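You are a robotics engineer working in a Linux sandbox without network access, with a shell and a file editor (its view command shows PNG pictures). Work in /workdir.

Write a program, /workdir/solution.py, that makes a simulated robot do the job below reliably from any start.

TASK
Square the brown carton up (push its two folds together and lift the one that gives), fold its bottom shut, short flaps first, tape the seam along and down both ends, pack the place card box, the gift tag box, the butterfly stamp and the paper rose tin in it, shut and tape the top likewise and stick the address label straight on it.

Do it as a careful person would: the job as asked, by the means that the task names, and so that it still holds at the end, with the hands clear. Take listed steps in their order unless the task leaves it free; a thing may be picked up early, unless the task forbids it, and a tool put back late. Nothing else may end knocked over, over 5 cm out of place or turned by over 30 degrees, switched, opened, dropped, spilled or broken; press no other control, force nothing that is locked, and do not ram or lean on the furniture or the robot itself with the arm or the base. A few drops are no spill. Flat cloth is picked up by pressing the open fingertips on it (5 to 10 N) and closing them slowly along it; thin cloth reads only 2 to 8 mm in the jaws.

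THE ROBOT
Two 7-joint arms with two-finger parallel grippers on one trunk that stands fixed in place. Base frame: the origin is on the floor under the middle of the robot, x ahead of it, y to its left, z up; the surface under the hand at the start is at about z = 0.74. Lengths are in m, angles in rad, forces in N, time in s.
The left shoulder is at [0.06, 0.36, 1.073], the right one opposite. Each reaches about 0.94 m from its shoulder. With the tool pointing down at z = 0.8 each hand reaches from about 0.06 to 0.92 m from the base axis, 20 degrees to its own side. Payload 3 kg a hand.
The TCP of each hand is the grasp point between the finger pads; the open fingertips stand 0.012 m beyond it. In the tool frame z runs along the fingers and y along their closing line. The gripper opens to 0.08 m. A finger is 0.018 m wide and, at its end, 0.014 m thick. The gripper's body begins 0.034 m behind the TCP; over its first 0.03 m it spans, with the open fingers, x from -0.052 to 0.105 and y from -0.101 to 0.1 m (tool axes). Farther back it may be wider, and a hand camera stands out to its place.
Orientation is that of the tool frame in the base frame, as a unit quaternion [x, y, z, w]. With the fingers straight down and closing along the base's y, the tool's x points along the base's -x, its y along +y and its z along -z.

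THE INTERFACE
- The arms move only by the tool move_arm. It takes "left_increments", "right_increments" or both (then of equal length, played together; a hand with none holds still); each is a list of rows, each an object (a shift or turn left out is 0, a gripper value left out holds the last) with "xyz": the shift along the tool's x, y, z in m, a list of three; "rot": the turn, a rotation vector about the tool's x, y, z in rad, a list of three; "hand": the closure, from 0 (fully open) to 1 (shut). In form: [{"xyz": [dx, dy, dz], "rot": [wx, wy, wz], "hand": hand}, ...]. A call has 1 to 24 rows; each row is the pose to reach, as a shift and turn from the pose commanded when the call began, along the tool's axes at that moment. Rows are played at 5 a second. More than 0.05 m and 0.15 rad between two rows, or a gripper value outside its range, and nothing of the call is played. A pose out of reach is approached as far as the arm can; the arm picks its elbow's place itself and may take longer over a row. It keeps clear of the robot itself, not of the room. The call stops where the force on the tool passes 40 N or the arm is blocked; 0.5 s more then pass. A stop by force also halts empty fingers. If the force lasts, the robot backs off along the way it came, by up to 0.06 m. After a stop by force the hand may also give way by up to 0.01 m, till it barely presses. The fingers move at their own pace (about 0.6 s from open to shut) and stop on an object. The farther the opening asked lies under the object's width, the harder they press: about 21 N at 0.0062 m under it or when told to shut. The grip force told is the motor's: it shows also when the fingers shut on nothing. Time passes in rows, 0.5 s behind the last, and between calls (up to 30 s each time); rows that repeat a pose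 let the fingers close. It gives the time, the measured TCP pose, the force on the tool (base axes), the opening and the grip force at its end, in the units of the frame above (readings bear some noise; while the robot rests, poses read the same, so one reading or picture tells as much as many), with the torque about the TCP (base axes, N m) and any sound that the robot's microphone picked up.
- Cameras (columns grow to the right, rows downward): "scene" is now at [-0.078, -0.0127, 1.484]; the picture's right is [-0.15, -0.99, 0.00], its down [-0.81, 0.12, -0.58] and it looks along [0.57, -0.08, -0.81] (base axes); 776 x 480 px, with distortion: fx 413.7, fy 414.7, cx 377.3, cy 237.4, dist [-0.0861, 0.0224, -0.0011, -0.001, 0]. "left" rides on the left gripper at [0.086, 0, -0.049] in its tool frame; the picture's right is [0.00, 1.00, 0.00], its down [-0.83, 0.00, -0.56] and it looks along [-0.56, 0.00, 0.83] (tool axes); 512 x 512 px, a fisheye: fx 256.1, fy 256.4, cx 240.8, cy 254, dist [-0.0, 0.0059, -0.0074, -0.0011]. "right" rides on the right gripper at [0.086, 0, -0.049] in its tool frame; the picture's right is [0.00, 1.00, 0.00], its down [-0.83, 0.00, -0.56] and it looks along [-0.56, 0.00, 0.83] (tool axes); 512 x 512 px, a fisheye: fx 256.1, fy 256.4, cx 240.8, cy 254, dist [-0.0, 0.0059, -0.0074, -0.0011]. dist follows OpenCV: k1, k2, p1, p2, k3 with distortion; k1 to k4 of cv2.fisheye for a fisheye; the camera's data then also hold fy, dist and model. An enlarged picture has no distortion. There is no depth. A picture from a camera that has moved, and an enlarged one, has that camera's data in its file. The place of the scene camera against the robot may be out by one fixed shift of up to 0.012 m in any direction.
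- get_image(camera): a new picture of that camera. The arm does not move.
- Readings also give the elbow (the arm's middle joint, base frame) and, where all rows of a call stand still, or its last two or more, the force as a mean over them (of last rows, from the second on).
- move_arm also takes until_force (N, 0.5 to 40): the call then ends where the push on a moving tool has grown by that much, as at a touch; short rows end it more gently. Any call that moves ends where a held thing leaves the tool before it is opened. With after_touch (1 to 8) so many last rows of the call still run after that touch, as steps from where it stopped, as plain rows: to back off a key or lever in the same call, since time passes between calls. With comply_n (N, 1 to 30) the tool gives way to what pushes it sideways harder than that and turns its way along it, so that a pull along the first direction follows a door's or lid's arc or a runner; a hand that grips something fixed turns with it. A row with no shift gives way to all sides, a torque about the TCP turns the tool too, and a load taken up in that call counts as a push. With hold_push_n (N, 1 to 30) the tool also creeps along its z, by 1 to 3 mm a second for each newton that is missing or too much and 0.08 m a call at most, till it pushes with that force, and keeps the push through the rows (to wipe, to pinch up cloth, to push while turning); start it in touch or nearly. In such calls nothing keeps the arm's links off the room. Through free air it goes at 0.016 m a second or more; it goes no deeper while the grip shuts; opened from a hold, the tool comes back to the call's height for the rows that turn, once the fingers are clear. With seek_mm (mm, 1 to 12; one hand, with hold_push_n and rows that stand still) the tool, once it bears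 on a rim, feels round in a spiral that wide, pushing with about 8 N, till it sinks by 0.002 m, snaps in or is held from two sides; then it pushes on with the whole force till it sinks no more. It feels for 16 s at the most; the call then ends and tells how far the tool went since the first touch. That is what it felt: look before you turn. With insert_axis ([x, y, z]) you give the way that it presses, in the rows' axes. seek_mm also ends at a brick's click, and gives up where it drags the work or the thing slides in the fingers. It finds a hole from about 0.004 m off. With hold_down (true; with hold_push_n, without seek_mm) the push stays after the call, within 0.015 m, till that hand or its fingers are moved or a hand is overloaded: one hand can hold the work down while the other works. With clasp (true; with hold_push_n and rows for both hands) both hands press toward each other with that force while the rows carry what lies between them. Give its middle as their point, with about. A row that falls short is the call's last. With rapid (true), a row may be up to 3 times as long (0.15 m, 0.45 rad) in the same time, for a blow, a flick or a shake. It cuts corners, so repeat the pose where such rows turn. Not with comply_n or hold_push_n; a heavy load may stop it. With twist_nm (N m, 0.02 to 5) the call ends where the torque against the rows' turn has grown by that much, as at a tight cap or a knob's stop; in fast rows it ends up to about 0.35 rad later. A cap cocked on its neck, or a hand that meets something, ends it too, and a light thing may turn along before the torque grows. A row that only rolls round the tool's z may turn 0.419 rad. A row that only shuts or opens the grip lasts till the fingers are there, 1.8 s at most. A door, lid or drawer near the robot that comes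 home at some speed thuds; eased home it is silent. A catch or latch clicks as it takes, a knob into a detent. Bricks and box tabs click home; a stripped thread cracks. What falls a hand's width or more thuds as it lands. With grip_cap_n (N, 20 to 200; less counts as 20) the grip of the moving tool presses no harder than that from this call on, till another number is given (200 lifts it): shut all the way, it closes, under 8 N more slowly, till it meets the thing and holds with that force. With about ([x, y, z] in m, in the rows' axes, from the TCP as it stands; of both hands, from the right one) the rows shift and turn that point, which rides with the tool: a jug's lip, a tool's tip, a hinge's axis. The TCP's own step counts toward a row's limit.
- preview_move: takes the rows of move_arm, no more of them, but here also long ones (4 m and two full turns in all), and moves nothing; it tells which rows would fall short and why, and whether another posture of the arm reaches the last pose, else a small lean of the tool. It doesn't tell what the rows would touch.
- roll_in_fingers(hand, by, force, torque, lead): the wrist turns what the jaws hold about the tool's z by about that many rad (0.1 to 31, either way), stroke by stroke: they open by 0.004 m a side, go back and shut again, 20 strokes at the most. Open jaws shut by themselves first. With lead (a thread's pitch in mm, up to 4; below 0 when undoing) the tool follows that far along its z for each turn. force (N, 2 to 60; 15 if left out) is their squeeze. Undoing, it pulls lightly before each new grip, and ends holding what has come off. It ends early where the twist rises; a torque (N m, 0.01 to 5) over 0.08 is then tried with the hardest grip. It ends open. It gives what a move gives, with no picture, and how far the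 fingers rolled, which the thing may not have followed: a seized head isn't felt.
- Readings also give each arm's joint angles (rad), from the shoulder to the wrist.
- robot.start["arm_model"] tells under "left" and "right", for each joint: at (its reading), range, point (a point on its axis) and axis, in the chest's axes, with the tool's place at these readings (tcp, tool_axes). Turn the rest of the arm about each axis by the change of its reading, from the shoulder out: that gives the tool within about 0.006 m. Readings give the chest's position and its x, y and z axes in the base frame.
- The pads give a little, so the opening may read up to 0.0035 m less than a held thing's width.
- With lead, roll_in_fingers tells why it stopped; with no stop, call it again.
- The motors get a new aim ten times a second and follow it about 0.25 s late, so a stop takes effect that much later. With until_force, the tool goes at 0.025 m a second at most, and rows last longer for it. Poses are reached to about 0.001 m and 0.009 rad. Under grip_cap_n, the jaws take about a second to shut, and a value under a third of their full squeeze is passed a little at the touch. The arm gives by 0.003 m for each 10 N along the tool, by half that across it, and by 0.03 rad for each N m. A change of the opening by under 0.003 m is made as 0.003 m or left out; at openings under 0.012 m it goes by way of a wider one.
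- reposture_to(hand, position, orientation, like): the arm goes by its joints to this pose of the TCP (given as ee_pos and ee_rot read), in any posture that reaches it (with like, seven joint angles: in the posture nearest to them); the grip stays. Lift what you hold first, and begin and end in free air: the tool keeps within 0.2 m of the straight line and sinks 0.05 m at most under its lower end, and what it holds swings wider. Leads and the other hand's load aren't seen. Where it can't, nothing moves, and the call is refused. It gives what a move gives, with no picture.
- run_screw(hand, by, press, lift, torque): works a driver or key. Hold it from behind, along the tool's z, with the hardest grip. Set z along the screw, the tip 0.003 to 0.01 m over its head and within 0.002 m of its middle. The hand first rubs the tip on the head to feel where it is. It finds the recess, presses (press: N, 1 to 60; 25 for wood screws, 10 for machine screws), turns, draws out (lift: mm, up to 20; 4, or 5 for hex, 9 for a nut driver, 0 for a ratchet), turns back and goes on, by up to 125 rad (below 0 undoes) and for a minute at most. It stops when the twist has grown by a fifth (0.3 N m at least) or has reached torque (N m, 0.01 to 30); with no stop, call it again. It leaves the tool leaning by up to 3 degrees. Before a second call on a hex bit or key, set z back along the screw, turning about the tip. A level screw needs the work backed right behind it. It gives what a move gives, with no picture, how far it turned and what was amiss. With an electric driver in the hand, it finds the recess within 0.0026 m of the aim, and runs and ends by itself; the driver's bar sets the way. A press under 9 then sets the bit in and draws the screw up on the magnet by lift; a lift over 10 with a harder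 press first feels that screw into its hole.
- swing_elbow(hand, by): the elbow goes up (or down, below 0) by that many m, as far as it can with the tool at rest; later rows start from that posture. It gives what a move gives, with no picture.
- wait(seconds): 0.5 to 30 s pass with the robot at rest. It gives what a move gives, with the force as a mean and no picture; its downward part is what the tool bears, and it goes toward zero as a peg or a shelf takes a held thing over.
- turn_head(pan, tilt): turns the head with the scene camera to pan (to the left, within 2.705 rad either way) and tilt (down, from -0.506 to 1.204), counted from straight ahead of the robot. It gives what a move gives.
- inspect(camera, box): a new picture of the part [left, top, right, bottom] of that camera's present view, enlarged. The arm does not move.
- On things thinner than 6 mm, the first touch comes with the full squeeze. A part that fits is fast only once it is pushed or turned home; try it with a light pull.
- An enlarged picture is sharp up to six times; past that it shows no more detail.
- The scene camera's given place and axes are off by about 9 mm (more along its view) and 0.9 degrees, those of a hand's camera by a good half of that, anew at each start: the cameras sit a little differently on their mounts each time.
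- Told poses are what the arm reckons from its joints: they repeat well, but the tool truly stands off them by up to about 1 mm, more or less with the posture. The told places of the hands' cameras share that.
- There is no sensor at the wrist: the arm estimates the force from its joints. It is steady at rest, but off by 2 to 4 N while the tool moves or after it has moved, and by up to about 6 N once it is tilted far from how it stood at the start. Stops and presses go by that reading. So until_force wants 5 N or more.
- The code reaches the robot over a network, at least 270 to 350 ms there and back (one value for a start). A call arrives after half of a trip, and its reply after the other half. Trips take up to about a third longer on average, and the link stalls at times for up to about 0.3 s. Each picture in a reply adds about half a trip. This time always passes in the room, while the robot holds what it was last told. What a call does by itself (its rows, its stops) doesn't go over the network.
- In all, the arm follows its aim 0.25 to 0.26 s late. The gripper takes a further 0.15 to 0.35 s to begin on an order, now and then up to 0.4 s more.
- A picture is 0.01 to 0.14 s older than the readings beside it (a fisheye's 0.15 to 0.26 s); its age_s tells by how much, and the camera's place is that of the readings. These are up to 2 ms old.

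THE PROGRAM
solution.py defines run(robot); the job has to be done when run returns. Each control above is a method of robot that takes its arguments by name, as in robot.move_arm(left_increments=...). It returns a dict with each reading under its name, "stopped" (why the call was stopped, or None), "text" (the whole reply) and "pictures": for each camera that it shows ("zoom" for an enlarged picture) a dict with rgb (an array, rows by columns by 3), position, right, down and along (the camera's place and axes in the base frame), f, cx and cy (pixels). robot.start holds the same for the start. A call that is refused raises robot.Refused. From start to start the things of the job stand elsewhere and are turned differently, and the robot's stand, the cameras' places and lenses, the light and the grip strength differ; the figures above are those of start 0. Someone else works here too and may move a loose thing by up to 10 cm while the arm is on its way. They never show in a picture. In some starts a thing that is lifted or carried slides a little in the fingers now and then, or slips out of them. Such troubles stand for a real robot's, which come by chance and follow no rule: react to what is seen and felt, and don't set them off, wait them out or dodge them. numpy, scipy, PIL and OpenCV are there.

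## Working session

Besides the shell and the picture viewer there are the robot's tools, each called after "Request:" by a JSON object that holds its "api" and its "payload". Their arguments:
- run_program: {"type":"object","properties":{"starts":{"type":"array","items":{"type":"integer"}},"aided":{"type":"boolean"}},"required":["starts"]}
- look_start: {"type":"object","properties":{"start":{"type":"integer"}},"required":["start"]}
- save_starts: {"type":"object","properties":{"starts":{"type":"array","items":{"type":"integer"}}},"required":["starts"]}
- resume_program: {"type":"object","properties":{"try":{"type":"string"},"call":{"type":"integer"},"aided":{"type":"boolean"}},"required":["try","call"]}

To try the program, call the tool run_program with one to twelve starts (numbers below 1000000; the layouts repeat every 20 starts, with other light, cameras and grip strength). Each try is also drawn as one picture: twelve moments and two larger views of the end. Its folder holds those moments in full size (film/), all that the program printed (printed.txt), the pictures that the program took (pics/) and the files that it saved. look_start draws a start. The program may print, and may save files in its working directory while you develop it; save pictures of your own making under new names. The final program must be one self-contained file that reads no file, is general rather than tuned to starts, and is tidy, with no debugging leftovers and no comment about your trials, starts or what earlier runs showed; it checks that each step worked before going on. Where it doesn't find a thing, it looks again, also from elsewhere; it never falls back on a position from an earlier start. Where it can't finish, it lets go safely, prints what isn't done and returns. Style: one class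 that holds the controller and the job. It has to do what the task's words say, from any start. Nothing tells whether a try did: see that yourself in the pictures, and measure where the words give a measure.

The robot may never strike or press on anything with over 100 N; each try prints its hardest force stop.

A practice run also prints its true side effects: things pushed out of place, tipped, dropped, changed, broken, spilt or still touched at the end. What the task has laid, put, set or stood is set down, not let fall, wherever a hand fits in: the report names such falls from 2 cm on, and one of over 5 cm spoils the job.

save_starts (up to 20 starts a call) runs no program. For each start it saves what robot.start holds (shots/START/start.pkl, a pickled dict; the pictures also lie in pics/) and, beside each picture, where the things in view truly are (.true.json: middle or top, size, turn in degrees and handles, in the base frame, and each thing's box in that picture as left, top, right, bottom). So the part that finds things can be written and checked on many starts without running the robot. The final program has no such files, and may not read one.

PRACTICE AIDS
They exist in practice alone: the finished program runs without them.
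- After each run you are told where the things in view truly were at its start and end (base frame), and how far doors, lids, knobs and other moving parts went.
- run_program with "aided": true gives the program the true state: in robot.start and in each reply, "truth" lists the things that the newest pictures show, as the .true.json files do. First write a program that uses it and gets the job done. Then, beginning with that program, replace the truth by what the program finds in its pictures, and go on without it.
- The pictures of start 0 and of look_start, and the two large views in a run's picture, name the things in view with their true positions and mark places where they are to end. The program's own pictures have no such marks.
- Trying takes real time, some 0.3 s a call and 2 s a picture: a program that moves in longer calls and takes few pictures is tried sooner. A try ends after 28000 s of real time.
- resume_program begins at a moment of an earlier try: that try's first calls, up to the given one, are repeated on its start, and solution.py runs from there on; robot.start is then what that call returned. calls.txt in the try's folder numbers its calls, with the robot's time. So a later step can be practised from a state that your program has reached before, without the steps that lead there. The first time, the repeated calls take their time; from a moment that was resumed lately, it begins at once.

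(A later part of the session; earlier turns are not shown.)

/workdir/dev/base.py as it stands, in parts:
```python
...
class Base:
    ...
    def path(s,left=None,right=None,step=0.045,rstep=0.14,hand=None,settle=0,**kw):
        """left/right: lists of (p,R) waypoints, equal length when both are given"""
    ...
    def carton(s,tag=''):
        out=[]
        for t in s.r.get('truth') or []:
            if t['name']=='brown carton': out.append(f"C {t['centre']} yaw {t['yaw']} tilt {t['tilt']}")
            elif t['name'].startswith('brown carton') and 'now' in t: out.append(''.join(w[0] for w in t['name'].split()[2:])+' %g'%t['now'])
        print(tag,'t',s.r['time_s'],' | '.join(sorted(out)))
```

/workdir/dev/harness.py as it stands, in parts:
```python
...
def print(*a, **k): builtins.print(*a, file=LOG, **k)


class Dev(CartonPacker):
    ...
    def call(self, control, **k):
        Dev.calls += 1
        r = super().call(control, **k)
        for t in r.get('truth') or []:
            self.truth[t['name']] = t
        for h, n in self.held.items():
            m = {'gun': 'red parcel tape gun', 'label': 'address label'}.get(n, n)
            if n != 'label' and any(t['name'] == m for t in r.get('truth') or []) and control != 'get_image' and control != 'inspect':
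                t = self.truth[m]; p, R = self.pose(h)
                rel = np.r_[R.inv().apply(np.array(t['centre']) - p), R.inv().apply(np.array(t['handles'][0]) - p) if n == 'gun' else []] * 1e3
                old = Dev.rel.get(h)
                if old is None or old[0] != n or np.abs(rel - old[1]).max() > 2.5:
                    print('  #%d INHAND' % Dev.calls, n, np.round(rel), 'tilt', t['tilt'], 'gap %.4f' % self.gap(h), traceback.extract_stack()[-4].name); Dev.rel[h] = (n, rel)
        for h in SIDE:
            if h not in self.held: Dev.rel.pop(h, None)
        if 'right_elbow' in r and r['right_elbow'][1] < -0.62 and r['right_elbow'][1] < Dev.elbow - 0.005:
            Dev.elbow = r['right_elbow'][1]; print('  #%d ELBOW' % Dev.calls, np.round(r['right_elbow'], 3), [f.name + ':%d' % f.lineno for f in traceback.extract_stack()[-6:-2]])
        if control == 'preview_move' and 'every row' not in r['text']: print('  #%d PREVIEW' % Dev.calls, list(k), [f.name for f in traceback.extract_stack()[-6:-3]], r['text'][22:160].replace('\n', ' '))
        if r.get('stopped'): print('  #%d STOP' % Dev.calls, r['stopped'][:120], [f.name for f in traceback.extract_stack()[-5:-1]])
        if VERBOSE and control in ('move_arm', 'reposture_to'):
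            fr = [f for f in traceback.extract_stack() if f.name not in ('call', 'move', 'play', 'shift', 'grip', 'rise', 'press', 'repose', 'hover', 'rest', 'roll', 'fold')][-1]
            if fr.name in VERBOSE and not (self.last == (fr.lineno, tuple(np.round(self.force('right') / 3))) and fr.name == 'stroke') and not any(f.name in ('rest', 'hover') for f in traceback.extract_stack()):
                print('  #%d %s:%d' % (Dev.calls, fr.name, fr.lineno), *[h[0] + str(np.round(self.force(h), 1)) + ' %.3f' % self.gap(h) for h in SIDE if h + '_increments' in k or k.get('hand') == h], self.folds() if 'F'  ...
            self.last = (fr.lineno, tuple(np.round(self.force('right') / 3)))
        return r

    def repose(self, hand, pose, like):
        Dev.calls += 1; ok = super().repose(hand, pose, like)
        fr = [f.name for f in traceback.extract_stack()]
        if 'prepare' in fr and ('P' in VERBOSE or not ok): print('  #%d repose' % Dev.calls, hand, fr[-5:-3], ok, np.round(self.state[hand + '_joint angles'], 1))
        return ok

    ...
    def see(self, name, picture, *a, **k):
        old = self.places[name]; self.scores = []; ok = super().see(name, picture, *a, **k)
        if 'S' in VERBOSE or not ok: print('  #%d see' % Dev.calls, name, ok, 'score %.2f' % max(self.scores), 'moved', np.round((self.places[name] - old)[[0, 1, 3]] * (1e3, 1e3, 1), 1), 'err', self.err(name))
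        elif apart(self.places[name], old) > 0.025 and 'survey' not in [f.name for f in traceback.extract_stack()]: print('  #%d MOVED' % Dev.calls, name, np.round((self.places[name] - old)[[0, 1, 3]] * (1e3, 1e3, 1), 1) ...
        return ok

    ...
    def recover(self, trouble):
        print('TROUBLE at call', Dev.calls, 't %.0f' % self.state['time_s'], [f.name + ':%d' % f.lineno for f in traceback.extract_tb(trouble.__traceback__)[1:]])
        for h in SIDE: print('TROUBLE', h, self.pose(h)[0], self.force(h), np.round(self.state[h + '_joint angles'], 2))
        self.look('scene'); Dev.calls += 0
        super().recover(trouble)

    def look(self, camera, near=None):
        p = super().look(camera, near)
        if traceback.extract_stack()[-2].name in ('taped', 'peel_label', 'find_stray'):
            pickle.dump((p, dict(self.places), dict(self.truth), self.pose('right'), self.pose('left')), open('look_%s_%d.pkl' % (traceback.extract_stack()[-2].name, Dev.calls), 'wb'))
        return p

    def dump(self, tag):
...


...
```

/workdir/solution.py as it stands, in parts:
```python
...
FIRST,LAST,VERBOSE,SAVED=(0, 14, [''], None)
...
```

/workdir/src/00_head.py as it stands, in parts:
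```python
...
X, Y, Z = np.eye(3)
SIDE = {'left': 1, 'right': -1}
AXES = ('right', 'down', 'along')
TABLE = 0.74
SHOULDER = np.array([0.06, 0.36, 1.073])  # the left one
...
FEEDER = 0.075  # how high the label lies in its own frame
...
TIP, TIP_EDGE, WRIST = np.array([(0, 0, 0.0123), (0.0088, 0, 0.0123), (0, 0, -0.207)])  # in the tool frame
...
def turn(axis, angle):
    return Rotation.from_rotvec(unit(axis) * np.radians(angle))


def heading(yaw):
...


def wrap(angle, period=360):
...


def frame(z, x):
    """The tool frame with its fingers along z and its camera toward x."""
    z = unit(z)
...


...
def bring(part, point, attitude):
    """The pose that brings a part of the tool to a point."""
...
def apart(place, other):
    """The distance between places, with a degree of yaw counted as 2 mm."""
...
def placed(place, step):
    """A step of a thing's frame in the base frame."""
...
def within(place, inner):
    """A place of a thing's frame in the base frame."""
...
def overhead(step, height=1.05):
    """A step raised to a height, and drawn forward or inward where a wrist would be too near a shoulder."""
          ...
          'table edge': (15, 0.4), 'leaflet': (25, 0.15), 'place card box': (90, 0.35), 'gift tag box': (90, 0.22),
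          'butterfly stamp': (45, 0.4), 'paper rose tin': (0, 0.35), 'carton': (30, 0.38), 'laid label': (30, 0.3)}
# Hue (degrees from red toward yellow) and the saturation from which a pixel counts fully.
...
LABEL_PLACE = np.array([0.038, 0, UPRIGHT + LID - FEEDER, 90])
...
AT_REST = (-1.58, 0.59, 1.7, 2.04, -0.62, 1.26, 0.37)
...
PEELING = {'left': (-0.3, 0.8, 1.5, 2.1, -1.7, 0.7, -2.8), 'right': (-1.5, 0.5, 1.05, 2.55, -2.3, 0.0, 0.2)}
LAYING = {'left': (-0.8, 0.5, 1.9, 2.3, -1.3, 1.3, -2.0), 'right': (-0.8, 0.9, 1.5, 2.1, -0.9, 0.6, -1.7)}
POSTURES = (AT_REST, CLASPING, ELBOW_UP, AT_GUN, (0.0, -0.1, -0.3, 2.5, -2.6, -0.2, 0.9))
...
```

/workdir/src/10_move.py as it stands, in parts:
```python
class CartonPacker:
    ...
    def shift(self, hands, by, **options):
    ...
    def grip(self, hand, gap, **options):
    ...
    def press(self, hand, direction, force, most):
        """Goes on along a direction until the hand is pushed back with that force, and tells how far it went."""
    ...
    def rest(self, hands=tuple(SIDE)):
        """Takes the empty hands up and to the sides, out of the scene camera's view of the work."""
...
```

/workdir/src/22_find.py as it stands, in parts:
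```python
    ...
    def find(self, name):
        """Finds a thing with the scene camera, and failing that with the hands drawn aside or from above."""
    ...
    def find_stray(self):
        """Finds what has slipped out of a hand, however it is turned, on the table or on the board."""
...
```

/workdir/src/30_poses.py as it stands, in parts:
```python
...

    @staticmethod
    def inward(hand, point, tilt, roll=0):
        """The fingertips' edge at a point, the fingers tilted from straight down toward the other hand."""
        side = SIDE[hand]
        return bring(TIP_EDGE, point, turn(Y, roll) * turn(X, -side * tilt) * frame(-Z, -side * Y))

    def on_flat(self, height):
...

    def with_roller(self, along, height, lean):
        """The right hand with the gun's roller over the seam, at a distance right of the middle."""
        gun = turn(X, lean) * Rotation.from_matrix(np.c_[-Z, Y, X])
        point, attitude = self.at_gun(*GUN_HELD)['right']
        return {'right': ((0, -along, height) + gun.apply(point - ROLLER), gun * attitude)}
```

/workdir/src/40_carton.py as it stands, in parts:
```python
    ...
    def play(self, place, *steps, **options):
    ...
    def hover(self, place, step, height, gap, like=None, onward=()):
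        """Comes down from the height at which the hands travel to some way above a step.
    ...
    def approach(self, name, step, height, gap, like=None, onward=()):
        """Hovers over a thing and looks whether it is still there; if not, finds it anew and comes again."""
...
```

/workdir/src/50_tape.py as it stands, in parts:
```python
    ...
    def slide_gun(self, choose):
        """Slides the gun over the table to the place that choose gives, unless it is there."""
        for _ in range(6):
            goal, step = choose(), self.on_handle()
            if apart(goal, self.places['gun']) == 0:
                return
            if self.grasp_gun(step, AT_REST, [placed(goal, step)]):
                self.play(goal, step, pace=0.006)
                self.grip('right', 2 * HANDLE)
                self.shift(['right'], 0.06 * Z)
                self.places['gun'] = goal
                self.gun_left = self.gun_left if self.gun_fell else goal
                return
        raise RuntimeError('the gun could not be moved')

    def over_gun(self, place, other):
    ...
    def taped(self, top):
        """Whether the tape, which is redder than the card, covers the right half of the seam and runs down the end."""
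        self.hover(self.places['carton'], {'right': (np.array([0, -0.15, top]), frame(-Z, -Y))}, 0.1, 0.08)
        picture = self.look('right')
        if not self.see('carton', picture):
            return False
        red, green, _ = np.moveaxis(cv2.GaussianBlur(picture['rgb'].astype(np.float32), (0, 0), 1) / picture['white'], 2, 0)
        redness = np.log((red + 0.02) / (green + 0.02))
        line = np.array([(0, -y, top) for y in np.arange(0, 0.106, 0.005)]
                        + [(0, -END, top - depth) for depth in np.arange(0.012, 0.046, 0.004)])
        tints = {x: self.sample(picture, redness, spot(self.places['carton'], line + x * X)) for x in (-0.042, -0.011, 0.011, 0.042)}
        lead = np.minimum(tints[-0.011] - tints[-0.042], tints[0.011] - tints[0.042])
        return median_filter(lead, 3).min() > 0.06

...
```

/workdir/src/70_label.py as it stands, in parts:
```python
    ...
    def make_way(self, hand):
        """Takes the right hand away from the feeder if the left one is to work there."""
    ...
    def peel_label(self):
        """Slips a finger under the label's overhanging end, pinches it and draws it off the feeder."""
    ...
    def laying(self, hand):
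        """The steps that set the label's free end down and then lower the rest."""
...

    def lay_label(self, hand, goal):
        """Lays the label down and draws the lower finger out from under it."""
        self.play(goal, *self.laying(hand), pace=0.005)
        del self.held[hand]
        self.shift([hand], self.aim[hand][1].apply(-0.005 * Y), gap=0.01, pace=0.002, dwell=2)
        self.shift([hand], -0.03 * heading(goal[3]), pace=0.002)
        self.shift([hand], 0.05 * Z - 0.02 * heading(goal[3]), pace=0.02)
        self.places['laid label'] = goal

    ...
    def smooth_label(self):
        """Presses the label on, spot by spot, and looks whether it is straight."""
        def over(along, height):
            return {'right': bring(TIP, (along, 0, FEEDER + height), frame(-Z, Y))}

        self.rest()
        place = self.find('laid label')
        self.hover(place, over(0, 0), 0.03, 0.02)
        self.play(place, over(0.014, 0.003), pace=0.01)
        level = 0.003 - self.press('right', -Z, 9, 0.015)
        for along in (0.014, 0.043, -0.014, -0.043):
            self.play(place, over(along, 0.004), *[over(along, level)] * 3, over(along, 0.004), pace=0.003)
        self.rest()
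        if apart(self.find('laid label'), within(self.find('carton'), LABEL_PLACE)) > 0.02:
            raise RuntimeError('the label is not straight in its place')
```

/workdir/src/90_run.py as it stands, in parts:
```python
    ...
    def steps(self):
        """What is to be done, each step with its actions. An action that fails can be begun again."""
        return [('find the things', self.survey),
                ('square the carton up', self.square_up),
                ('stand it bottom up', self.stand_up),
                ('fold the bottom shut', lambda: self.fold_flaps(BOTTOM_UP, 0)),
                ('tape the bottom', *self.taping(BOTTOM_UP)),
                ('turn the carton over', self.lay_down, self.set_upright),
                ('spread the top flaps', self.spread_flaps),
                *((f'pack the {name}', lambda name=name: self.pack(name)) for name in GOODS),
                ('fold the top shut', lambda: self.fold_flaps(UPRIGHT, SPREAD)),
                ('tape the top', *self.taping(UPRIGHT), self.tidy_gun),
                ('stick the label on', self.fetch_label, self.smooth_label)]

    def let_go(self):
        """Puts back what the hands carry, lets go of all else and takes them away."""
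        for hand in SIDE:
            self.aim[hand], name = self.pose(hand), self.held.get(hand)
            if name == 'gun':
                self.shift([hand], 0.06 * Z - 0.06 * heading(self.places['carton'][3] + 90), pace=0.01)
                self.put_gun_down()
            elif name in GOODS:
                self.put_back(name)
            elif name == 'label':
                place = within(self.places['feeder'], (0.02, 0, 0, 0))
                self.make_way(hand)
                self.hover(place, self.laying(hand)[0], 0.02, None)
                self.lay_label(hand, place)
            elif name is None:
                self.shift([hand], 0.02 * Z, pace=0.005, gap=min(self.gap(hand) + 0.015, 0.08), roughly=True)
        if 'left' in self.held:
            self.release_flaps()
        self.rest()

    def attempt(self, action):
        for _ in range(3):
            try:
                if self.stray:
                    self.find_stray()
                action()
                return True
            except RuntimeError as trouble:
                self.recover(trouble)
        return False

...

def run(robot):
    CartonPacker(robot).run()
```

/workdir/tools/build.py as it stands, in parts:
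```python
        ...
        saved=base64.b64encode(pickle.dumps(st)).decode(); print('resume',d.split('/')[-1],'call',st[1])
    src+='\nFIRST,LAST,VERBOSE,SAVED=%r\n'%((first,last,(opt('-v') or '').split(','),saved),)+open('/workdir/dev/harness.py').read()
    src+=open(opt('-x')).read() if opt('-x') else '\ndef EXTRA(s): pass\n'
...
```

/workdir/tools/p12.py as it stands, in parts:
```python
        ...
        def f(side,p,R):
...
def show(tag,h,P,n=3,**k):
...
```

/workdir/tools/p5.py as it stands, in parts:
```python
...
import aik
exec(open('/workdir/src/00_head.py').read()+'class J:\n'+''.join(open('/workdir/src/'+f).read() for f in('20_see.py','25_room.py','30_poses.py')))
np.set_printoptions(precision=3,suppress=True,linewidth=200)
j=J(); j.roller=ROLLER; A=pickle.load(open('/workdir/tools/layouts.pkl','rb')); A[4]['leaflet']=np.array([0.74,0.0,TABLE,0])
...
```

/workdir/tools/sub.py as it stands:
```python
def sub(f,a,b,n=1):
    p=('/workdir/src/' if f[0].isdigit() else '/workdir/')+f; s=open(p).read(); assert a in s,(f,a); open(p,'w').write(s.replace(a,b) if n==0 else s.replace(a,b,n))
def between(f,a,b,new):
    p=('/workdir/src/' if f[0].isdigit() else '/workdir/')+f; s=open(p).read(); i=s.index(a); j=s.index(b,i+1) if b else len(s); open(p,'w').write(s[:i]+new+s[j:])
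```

View /workdir/m.png

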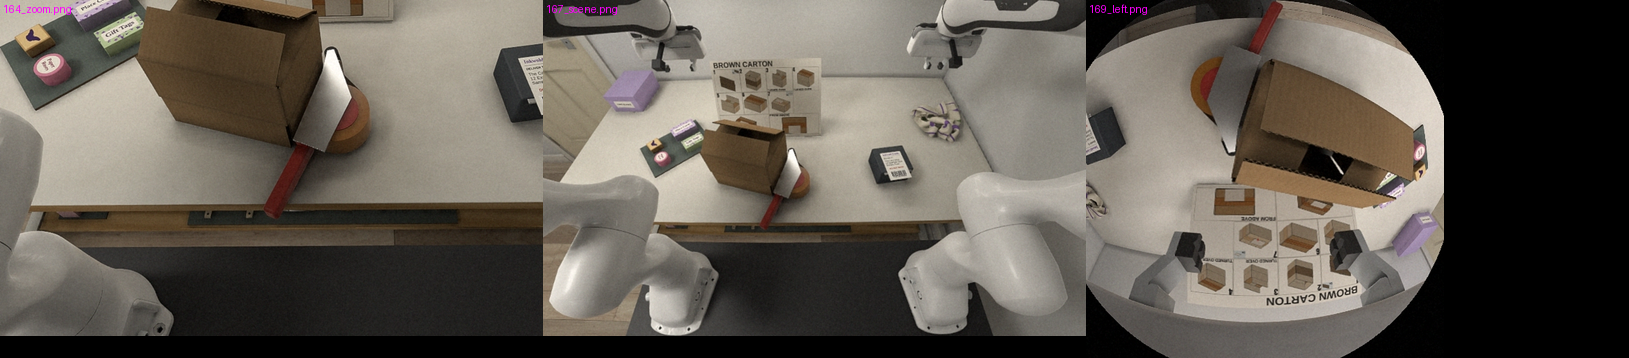

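```bash
cd /workdir && python3 - <<'EOF'
exec(open('/workdir/tools/sub.py').read())
between('70_label.py','    def lay_label(self',None,'''    def release_label(self, hand, place):
        """Opens the upper finger and draws the lower one out from under the label."""
        del self.held[hand]
        self.shift([hand], self.aim[hand][1].apply(-0.005 * Y), gap=0.01, pace=0.002, dwell=2)
        self.shift([hand], -0.03 * heading(place[3]), pace=0.002)
        self.shift([hand], 0.05 * Z - 0.02 * heading(place[3]), pace=0.02)

    def lay_label(self):
        """Lays the label on the carton. It clings to the finger, so the other hand holds it down meanwhile."""
        hand = next(iter(self.held), None) or self.peel_label()
        other, place = OTHER[hand], LABEL_PLACE * (1, 1, 1, -SIDE[hand])
        for _ in range(3):
            steps = [placed(place, step) for step in self.laying(hand)]
            goal = within(self.approach('carton', steps[0], 0.02, None, LAYING[hand],
                                        [placed(self.places['carton'], steps[-1])]), place)
            self.play(goal, *self.laying(hand), pace=0.005)
            self.hover(goal, self.on_label(other, 0.08, 0, 38), 0.04, 0.02, AT_REST)
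            self.play(goal, self.on_label(other, 0.043, 0.012, 38), self.on_label(other, 0.043, 0.003, 38), pace=0.008)
            self.press(other, -Z, 10, 0.015)
            self.release_label(hand, goal)
            self.play(goal, self.on_label(other, 0.043, 0.02, 38), pace=0.005)
            self.rest()
            self.places['laid label'] = goal
            if self.see('laid label', self.look('scene', goal), 0.03):
                return
            self.grip(hand, 0)
            self.held[hand] = 'label'
        raise RuntimeError('the label does not stay on the carton')

    def smooth_label(self):
        """Presses the label on, spot by spot, and looks whether it is straight."""
        place = self.places['laid label']
        place[3] = wrap(place[3], 180) % 180
        self.hover(place, self.on_label('right', 0, 0), 0.03, 0.02)
        self.play(place, self.on_label('right', 0.022, 0.003), pace=0.01)
        level = 0.003 - self.press('right', -Z, 9, 0.015)
        for along in (0.022, 0.052, -0.006, -0.035):
            self.play(place, *(self.on_label('right', along, height) for height in (0.004, level, level, level, 0.004)),
                      pace=0.003)
        self.rest()
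        if apart(self.find('laid label'), within(self.find('carton'), LABEL_PLACE)) > 0.02:
            raise RuntimeError('the label is not straight in its place')
''')
sub('70_label.py',"        place[3] = wrap(place[3], 180) % 180\n","        place[3] %= 180\n")
sub('30_poses.py','''    def with_roller(''','''    @staticmethod
    def on_label(hand, along, height, tilt=0):
        """The fingertips' edge on the label's middle line, the hand leaning out over its free end."""
        return {hand: bring(TIP_EDGE, (along, 0, FEEDER + height), turn(Y, tilt) * frame(-Z, X))}

    def with_roller(''')
sub('00_head.py',"SIDE = {'left': 1, 'right': -1}\n","SIDE = {'left': 1, 'right': -1}\nOTHER = {'left': 'right', 'right': 'left'}\n")
sub('00_head.py',"'left': (-0.8, 0.5, 1.9, 2.3, -1.3, 1.3, -2.0)","'left': AT_REST")
sub('00_head.py',"'laid label': (30, 0.3)","'laid label': (30, 0.4)")
sub('90_run.py',"self.fetch_label, self.smooth_label","self.lay_label, self.smooth_label")
between('90_run.py',"            elif name == 'label':","            elif name is None","")
between('90_run.py',"    def attempt(self","def run(robot)",'''    def put_label_back(self, hand):
        place = within(self.places['feeder'], (0.02, 0, 0, 0))
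        self.make_way(hand)
        self.hover(place, self.laying(hand)[0], 0.02, None)
        self.play(place, *self.laying(hand), pace=0.005)
        self.release_label(hand, place)
        self.rest()

    def attempt(self, action):
        for _ in range(3):
            try:
                if self.stray:
                    self.find_stray()
                action()
                return True
            except RuntimeError as trouble:
                if not self.recover(trouble):
                    break
        return False

    def recover(self, trouble):
        print(f'Trouble: {trouble}.')
        for _ in range(3):
            try:
                self.let_go()
                return True
            except RuntimeError as error:
                print(f'Trouble in letting go: {error}.')
        return False

    def run(self):
        steps = self.steps()
        while steps and all(self.attempt(action) for action in steps[0][1:]):
            steps.pop(0)
        for hand in [hand for hand, name in self.held.items() if name == 'label']:
            self.attempt(lambda: self.put_label_back(hand))
        print('Not done: ' + ', '.join(step[0] for step in steps) + '.' if steps else 'The job is done.')


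''')
sub('50_tape.py','''                self.shift(['right'], 0.06 * Z)
                self.places['gun'] = goal
                self.gun_left = self.gun_left if self.gun_fell else goal
                return
''','''                self.places['gun'] = goal
                self.gun_left = self.gun_left if self.gun_fell else goal
                self.shift(['right'], 0.03 * Z)
                return
''')
sub('50_tape.py',"frame(-Z, -Y))}, 0.1, 0.08)","frame(-Z, -Y))}, 0.1, 0.08, AT_REST)")
sub('dev/harness.py','''        r = super().call(control, **k)
''','''        before = {h: (list(self.state[h + '_joint angles']), self.aim[h][0].copy(), self.aim[h][1].as_quat()) for h in SIDE}; t0 = self.state['time_s']
        r = super().call(control, **k)
        self.note(control, k, before, t0, r)
''')
sub('dev/harness.py','''    def repose(self, hand, pose, like):
        Dev.calls += 1; ok = super().repose(hand, pose, like)
''','''    jlog = []

    def note(self, control, k, before, t0, r):
        if control in ('move_arm', 'reposture_to', 'preview_move', 'swing_elbow'):
            Dev.jlog.append(dict(n=Dev.calls, control=control, k=k, before=before, dt=self.state['time_s'] - t0, stopped=r.get('stopped'), text=r.get('text', '')[:300] if control == 'preview_move' else '',
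                                 after={h: (list(self.state[h + '_joint angles']), *[np.array(self.state[h + e]) for e in ('_ee_pos', '_ee_rot', '_elbow', '_force')]) for h in SIDE},
                                 stack=[f.name for f in traceback.extract_stack()[-10:-2]]))

    def repose(self, hand, pose, like):
        before = {h: (list(self.state[h + '_joint angles']), self.aim[h][0].copy(), self.aim[h][1].as_quat()) for h in SIDE}; t0 = self.state['time_s']
        Dev.calls += 1; ok = super().repose(hand, pose, like)
        self.note('reposture_to', dict(hand=hand, like=list(like), ok=ok), before, t0, {})
''')
sub('dev/harness.py','''        super().recover(trouble)''','''        return super().recover(trouble)''')
sub('dev/harness.py','''        if r.get('stopped'): print(''','''        if r.get('stopped') and 'set_down' not in [f.name for f in traceback.extract_stack()]: print(''')
sub('dev/harness.py',"r['right_elbow'][1] < -0.62 and","r['right_elbow'][1] < -0.675 and")
sub('dev/harness.py',"('taped', 'peel_label', 'find_stray')","('peel_label', 'find_stray', 'lay_label')")
sub('dev/harness.py',"        if 'S' in VERBOSE or not ok: print(","        if 'S' in VERBOSE or name == 'laid label' or (not ok and name != 'label'): print(")
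open('/workdir/dev/harness.py','a').write('''    pickle.dump((Dev.jlog, robot.start.get('arm_model')), open('joints.pkl', 'wb'))
''')
EOF
cat tools/p12.py | head -40; cat tools/aik.py
```

```text
import sys; sys.path.insert(0,'/workdir/tools')
from p5 import *
old=aik.postures
def fams(h,P,zmin=0.9,step=0.04):
    P=aik.dense(P,step,0.12); res=[]
    for s2 in (1,-1):
      for s7 in (1,-1):
       for s5 in (0,1):
        def f(side,p,R):
            q,e,w=old(side,p,R); k=(np.sign(q[:,1])==s2)&((q[:,6]>-0.8)==(s7>0))&((np.abs(q[:,4])>1.57)==s5) if f.first else np.ones(len(q),bool); f.first=False
            return q[k],e[k],w[k]
        f.first=True; aik.postures=f
        m,Q=aik.plan(SIDE[h],P,zmin=zmin)
        if Q is not None and m>0: res.append((m,Q[0,:7],Q[-1,:7]))
    aik.postures=old
    return sorted(res,key=lambda r:-r[0])
def show(tag,h,P,n=3,**k):
    print(tag,h)
    for m,a,b in fams(h,P,**k)[:n]: print('    %.2f'%m,np.round(a,1),np.round(b,1))
if __name__=='__main__':
  for hold,name in ((STAND_UP,'stand'),(SET_UPRIGHT,'upright')):
    for a,b in (((0.42,0.09,-7),(0.43,0.17,-15)),((0.44,0.2,-9),(0.42,0.23,-15)),((0.42,-0.03,10),(0.42,-0.05,-15)),((0.6,0.0,4),(0.58,0.05,-15))):
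      a=np.array([a[0],a[1],TABLE,a[2]]); b=np.array([b[0],b[1],TABLE,b[2]])
      for h in SIDE:
        show((name,a[[0,1,3]],b[[0,1,3]]),h,[placed(a,j.clasp(hold,0,0.03,0.15))[h]]+[placed(a+(b-a)*t/90,j.clasp(hold,t,0,0.012))[h] for t in range(0,91,15)],2)
import numpy as np
from scipy.spatial.transform import Rotation as Rot
LIM=np.array([[-2.86,2.86],[-1.73,1.73],[-2.86,2.86],[0.10,3.04],[-2.86,2.86],[-0.58,3.12],[-3.65,2.08]])
Q7=np.arange(-3.65,2.08,0.03)
def postures(side,p,R,q7=Q7):
    """side=+1 left, -1 right. returns q (n,7), elbow, wrist"""
    S=np.array([0.06,0.36*side,1.073]); Rm=R.as_matrix(); sg=-side
    c,s=np.cos(sg*q7)[:,None],np.sin(sg*q7)[:,None]
    x6=Rm[:,0]*c-Rm[:,1]*s; y6=Rm[:,0]*s+Rm[:,1]*c; z6=Rm[:,2]
    D=p-0.207*z6+0.088*x6-S; d2=(D*D).sum(1)
    a,b=np.hypot(0.0825,0.316),np.hypot(0.0825,0.384); off=np.arctan2(0.0825,0.316)+np.arctan2(0.0825,0.384)
    with np.errstate(invalid='ignore'):
        q4=off+np.arccos((d2-a*a-b*b)/(2*a*b))
        fx=0.0825*np.cos(q4)-0.316*np.sin(q4)-0.0825; fz=0.0825*np.sin(q4)+0.316*np.cos(q4)+0.384
        A,B=-(D*x6).sum(1),D@z6; mid=np.arctan2(A,B); dl=np.arccos(fz/np.hypot(A,B))
    out=[]
    for q6 in (mid+dl,mid-dl):
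        q6=(q6+1.87)%(2*np.pi)-1.87
        z5=z6*np.cos(q6)[:,None]-x6*np.sin(q6)[:,None]; x4=(D-fz[:,None]*z5)/fx[:,None]; y4=np.cross(z5,x4)
        q5=np.arctan2(-(y6*x4).sum(1),(y6*y4).sum(1))
        z3=z5*np.cos(q4)[:,None]-x4*np.sin(q4)[:,None]; x3=np.cross(y4,z3)
        for f in (1,-1):
            q2=f*np.arccos(np.clip(z3[:,2],-1,1)); q1=np.arctan2(f*z3[:,1],f*z3[:,0]); q3=np.arctan2(f*y4[:,2],-f*x3[:,2])
            out.append(np.c_[sg*q1,q2,sg*q3,q4,sg*q5,q6,q7,S+0.316*z3+0.0825*x3,S+D])
    o=np.vstack(out); o=o[np.isfinite(o).all(1)]
    m=margin(o[:,:7]); o=o[m>0]
    return o[:,:7],o[:,7:10],o[:,10:]
def margin(q): return np.minimum(q-LIM[:,0],LIM[:,1]-q).min(-1)
def plan(side,P,jump=0.5,zmin=0.95,q0=None):
    """max-min margin path"""
    prev=None; hist=[]
    for p,R in P:
        q,e,w=postures(side,p,R); k=(e[:,2]>zmin)&(side*e[:,1]>0.12); q=q[k]; e=e[k]
        if len(q)==0: return -1,None
        m=margin(q)
        if prev is None:
            val=m if q0 is None else np.where(np.abs(q-q0).max(1)<jump,m,-0.5); arg=None
        else:
            D=np.abs(q[:,None]-prev[0][None]); V=np.where(D.max(2)<jump,np.minimum(prev[1][None],m[:,None])-1e-3*(D**2).sum(2),-0.5); arg=V.argmax(1); val=V.max(1)
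        prev=(q,val); hist.append((q,arg,e))
    i=prev[1].argmax(); best=prev[1][i]; Q=[]
    for q,arg,e in hist[::-1]:
        Q.append(np.r_[q[i],e[i]]); i=arg[i] if arg is not None else None
    return best,np.array(Q[::-1])
def dense(P,step=0.03,rstep=0.12):
    out=[P[0]]
    for (p0,R0),(p,R) in zip(P,P[1:]):
        rv=(R0.inv()*R).as_rotvec(); n=max(1,int(np.ceil(max(np.linalg.norm(p-p0)/step,np.linalg.norm(rv)/rstep))))
        out+=[(p0+(p-p0)*k/n,R0*Rot.from_rotvec(rv*k/n)) for k in range(1,n+1)]
    return out
if __name__=='__main__':
    from kin import ARM
    np.set_printoptions(precision=3,suppress=True)
    for h,sd in (('left',1),('right',-1)):
        q=np.array([-0.33,0.84,1.04,1.64,-0.37,1.48,0.82]); p,R,P,A=ARM[h].fk(q); print(postures(sd,p,Rot.from_matrix(R),q[6:]),P[3])
    print(ARM['left'].lim,ARM['right'].lim)
```

```bash
cd /workdir && python3 - <<'EOF'
exec(open('/workdir/tools/sub.py').read())
sub('30_poses.py','''"""The fingertips' edge on the label's middle line, the hand leaning out over its free end."""
        return {hand: bring(TIP_EDGE,''','''"""The fingertips on the label's middle line, the hand leaning out over its free end."""
        return {hand: bring(TIP,''')
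sub('70_label.py',"self.on_label(other, 0.043, 0.012, 38), self.on_label(other, 0.043, 0.003, 38), pace=0.008)","self.on_label(other, 0.037, 0.018, 38), self.on_label(other, 0.037, 0.009, 38), pace=0.008)")
sub('70_label.py',"self.on_label(other, 0.043, 0.02, 38)","self.on_label(other, 0.045, 0.03, 38)")
sub('70_label.py',"'right', 0.022, 0.003","'right', 0.014, 0.003")
sub('70_label.py',"(0.022, 0.052, -0.006, -0.035)","(0.014, 0.043, -0.014, -0.043)")
EOF
cat > tools/p21.py <<'EOF'
import sys; sys.path.insert(0,'/workdir/tools')
from p12 import *
for c in ((0.42,0.2),(0.56,0.03)):
  C=np.array([*c,TABLE,-15])
  for hand in SIDE:
    G=within(C,LABEL_PLACE*(1,1,1,-SIDE[hand])); o=OTHER[hand]
    S=[placed(G,s) for s in j.laying(hand)]
    show((c,'lay'),hand,[s[hand] for s in [overhead(S[0])]+S],2)
    S=[placed(G,j.on_label(o,*a,38)) for a in ((0.08,0.04),(0.037,0.005))]
    show((c,'press'),o,[s[o] for s in [overhead(S[0])]+S],2)
EOF
python3 tools/p21.py
```

```text
Traceback (most recent call last):
  File "/workdir/tools/p21.py", line 7, in <module>
    S=[placed(G,s) for s in j.laying(hand)]
                            ^^^^^^^^
AttributeError: 'J' object has no attribute 'laying'
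```

```bash
cd /workdir && cat tools/p5.py | head -20; cat tools/off.py; cat tools/kin.py
```

```text
import sys,pickle,time; sys.path.insert(0,'/workdir/tools')
import aik
exec(open('/workdir/src/00_head.py').read()+'class J:\n'+''.join(open('/workdir/src/'+f).read() for f in('20_see.py','25_room.py','30_poses.py')))
np.set_printoptions(precision=3,suppress=True,linewidth=200)
j=J(); j.roller=ROLLER; A=pickle.load(open('/workdir/tools/layouts.pkl','rb')); A[4]['leaflet']=np.array([0.74,0.0,TABLE,0])
def ik(steps,place,hands=('left','right')):
    out=[]
    for h in hands:
        P=[placed(np.array(place),s)[h] for s in steps if h in s]
        if P: out.append(aik.plan(SIDE[h],aik.dense(P,0.05,0.2),zmin=0.9)[0])
    return out
def rollsteps(hold): return [j.clasp(hold,a,0,0.012 if 0<a<90 else 0) for a in range(0,91,15)]
def stroke(top): return [j.with_roller(*r) for r in((-0.01,top+0.005,30),(0.113,top+0.005,50),(0.125,top,80),(0.12,top-0.055,80))]
def cage(dg,a0,a1,top): return [placed(np.array([0,0,0,a]),j.at_corners(dg,top-0.025,0)) for a in np.linspace(a0,a1,6)]
if __name__=='__main__':
  for name,steps,yaws in (('square',j.raising(),(-30,-15,0,15,30)),('standup',rollsteps(STAND_UP),(-25,-15,0,15,30)),('upright',rollsteps(SET_UPRIGHT),(-25,-15,0,15,30)),('stroke .18',stroke(0.18),(-35,-25,-15,-5,5)),('stroke .105',stroke(0.105),(-35,-25,-15,-5,5)),('cage',cage(1,0,100,0.105),(-25,-15,0)),('cage2',cage(-1,-80,0,0.105),(-25,-15,0))):
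    print(name,yaws)
    for x in (0.42,0.47,0.53,0.62):
        print('  x',x,' | '.join('y%.2f '%y+' '.join('%5.2f'%min(ik(steps,[x,y,TABLE,w])) for w in yaws) for y in(-0.03,0.08,0.2)))
import sys,glob,json,pickle,time
from PIL import Image
exec(''.join(open(f).read() for f in sorted(glob.glob('/workdir/src/*.py'))))
np.set_printoptions(precision=3,suppress=True,linewidth=200)
def packer(run,stage):
    s=CartonPacker.__new__(CartonPacker); s.held={}; s.shapes=[]; s.dir=glob.glob('/workdir/runs/%s*'%run)[0]
    d,_,s.truth=pickle.load(open(s.dir+'/state_%s.pkl'%stage,'rb')); s.__dict__.update(d); return s
def picture(s,name,camera='scene',attitude=None):
    f=glob.glob(s.dir+'/pics/%s*.png'%name)[0]; p=json.load(open(f[:-4]+'.json')); p={k:np.array(v) if isinstance(v,list) else v for k,v in p.items()}
    p['rgb']=np.array(Image.open(f).convert('RGB')); shift,spin=s.mounts[camera]
    if camera!='scene':
        M=np.c_[p['right'],p['down'],p['along']]@np.linalg.inv(np.array([[0,1,0],[-.83,0,-.56],[-.56,0,.83]]).T); shift=M@shift; p['attitude']=Rotation.from_matrix(M)
    p['position']=p['position']+shift; p.update({a:spin.apply(p[a]) for a in AXES}); p['white']=s.whites[camera]; return p
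def draw(s,p,pts,im=None,col=(0,255,0)):
    im=p['rgb'].copy() if im is None else im
    for c,r in s.project(p,pts).T: cv2.circle(im,(int(round(c)),int(round(r))),1,col,-1)
    return im
def save(ims,cols=2,sc=1):
    ims=[cv2.resize(i,None,fx=sc,fy=sc,interpolation=cv2.INTER_AREA) for i in ims]; h=max(i.shape[0] for i in ims); w=max(i.shape[1] for i in ims)
    M=np.zeros((h*-(-len(ims)//cols),w*cols,3),np.uint8)
    for k,i in enumerate(ims): M[k//cols*h:k//cols*h+i.shape[0],k%cols*w:k%cols*w+i.shape[1]]=i
    Image.fromarray(M).save('/tmp/m.png')
import numpy as np, pickle
from scipy.spatial.transform import Rotation as Rot
AM=pickle.load(open('/workdir/shots/0/start.pkl','rb'))['arm_model']
CH=np.array([0,0,1.073])
def rod(a,t):
    K=np.array([[0,-a[2],a[1]],[a[2],0,-a[0]],[-a[1],a[0],0]]); return np.eye(3)+np.sin(t)*K+(1-np.cos(t))*K@K
class Arm:
    def __init__(s,h):
        m=AM[h]; s.q0=np.array(m['at']); s.lim=np.array(m['range']); s.P=np.array(m['point'])+CH
        s.A=np.array(m['axis']); s.A/=np.linalg.norm(s.A,axis=1)[:,None]; s.tcp=np.array(m['tcp'])+CH; s.R0=Rot.from_matrix(np.array(m['tool_axes']).T).as_matrix()
    def fk(s,q):
        R=np.eye(3); t=np.zeros(3); P=[];A=[]
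        for i in range(7):
            P.append(R@s.P[i]+t); A.append(R@s.A[i]); Ri=rod(s.A[i],q[i]-s.q0[i])
            t=t+R@(s.P[i]-Ri@s.P[i]); R=R@Ri
        return R@s.tcp+t,R@s.R0,np.array(P),np.array(A)
    def ik(s,p,R,q,it=60,null=0.1,margin=0.03):
        q=np.array(q,float); Rm=R.as_matrix(); mid=s.lim.mean(1); half=(s.lim[:,1]-s.lim[:,0])/2
        for k in range(it):
            pc,Rc,P,A=s.fk(q); e=np.r_[p-pc,0.3*Rot.from_matrix(Rm@Rc.T).as_rotvec()]
            J=np.r_[np.cross(A,pc-P).T,0.3*A.T]; Ji=J.T@np.linalg.inv(J@J.T+1e-4*np.eye(6))
            u=(q-mid)/half; g=-u**5*half
            dq=Ji@e+(null if k<it-8 else 0)*(np.eye(7)-Ji@J)@g
            n=np.abs(dq).max(); dq*=min(1,0.3/max(n,1e-9))
            q=np.clip(q+dq,s.lim[:,0]+margin,s.lim[:,1]-margin)
            if n<1e-4: break
        pc,Rc,P,A=s.fk(q)
        return q,np.linalg.norm(p-pc)+0.3*Rot.from_matrix(Rm@Rc.T).magnitude()
    def margin(s,q): return np.minimum(q-s.lim[:,0],s.lim[:,1]-q)
ARM={h:Arm(h) for h in ('left','right')}
if __name__=='__main__':
    np.set_printoptions(precision=4,suppress=True)
    print(ARM['right'].fk([-0.819,-1.213,1.482,2.763,2.852,0.855,0.49])[0],'vs 0.5069 -0.1578 1.0281')
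    print(ARM['left'].fk([-0.54,0.52,0.8,2.67,-1.79,0.4,1.93])[0],'vs 0.3645 0.1797 0.7593')
    for h in ARM:
        p,R,P,A=ARM[h].fk(np.zeros(7)); print(h,p,R,P,A,sep='\n')
```

```bash
cd /workdir && sed -i "s/'30_poses.py')))/'30_poses.py','70_label.py')))/" tools/p5.py && python3 tools/p21.py
```

```text
((0.42, 0.2), 'lay') left
    0.91 [ 1.6  0.7 -1.6  2.   0.8  2.  -0.8] [ 1.2  0.8 -1.2  2.1  0.9  1.7 -1. ]
    0.91 [ 1.6  0.7 -1.6  2.   0.9  2.  -0.8] [ 1.2  0.8 -1.2  2.1  0.9  1.7 -1. ]
((0.42, 0.2), 'press') right
    0.77 [-0.7  0.9  1.6  2.3 -1.2  0.5  0.3] [-0.2  1.   1.   2.  -1.7  0.2  0.7]
    0.73 [ 2.1  0.  -1.2  2.3  0.9  0.3 -1.2] [ 1.6  0.6 -0.7  2.1  1.8  0.5 -1.9]
((0.42, 0.2), 'lay') right
    0.75 [-0.3  0.7  1.3  2.  -0.9  0.5 -1.4] [-0.1  0.8  0.9  2.1 -1.4  0.2 -1. ]
    0.18 [-2.7 -0.2 -2.6  2.1  0.4  0.3 -2.3] [-2.7 -0.5 -2.6  2.1  0.9 -0.  -2.9]
((0.42, 0.2), 'press') left
    0.58 [ 1.7  0.7 -2.   2.3  1.1  1.7 -2.5] [ 1.5  0.8 -1.4  2.5  1.4  1.5 -2.7]
    0.58 [-1.4 -0.7  1.2  2.3  1.1  1.7 -2.5] [-1.7 -0.8  1.8  2.5  1.4  1.5 -2.7]
((0.56, 0.03), 'lay') left
    0.94 [ 0.4  0.6  0.   1.3  0.6  1.8 -0.1] [ 0.3  0.8  0.   1.4  0.5  1.5 -0.3]
    0.63 [-2.1 -0.9  2.   1.2  1.2  2.1 -0.4] [-2.2 -1.1  2.2  1.4  1.2  1.9 -0.6]
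((0.56, 0.03), 'press') right
    0.83 [ 1.9  0.3 -1.5  2.2  1.2  0.9 -1.7] [ 0.6  0.5 -0.1  2.1  1.4  0.5 -2. ]
    0.76 [-1.3 -0.2  1.7  2.2  1.1  0.8 -1.6] [-0.   0.6  0.6  2.1  1.   0.2 -1.9]
((0.56, 0.03), 'lay') right
    0.81 [-0.7  0.8  1.4  2.  -0.7  0.6 -1.9] [-0.6  0.9  1.   2.1 -0.9  0.2 -1.9]
    0.41 [ 2.4 -1.3 -1.5  2.  -1.2  0.9 -1.7] [ 2.4 -1.3 -1.9  2.1 -1.4  0.5 -1.7]
((0.56, 0.03), 'press') left
    1.12 [ 1.1  0.4 -0.9  1.9  1.   1.3 -2.1] [ 0.8  0.6 -0.5  1.9  1.2  1.  -2.3]
    0.65 [-2.  -0.4  2.1  1.8  1.1  1.4 -2.1] [-2.  -0.8  2.2  1.9  1.4  1.3 -2.3]
```

```bash
cd /workdir && python3 tools/build.py 0 14 -v lay_label
```

```text
(no output)
```

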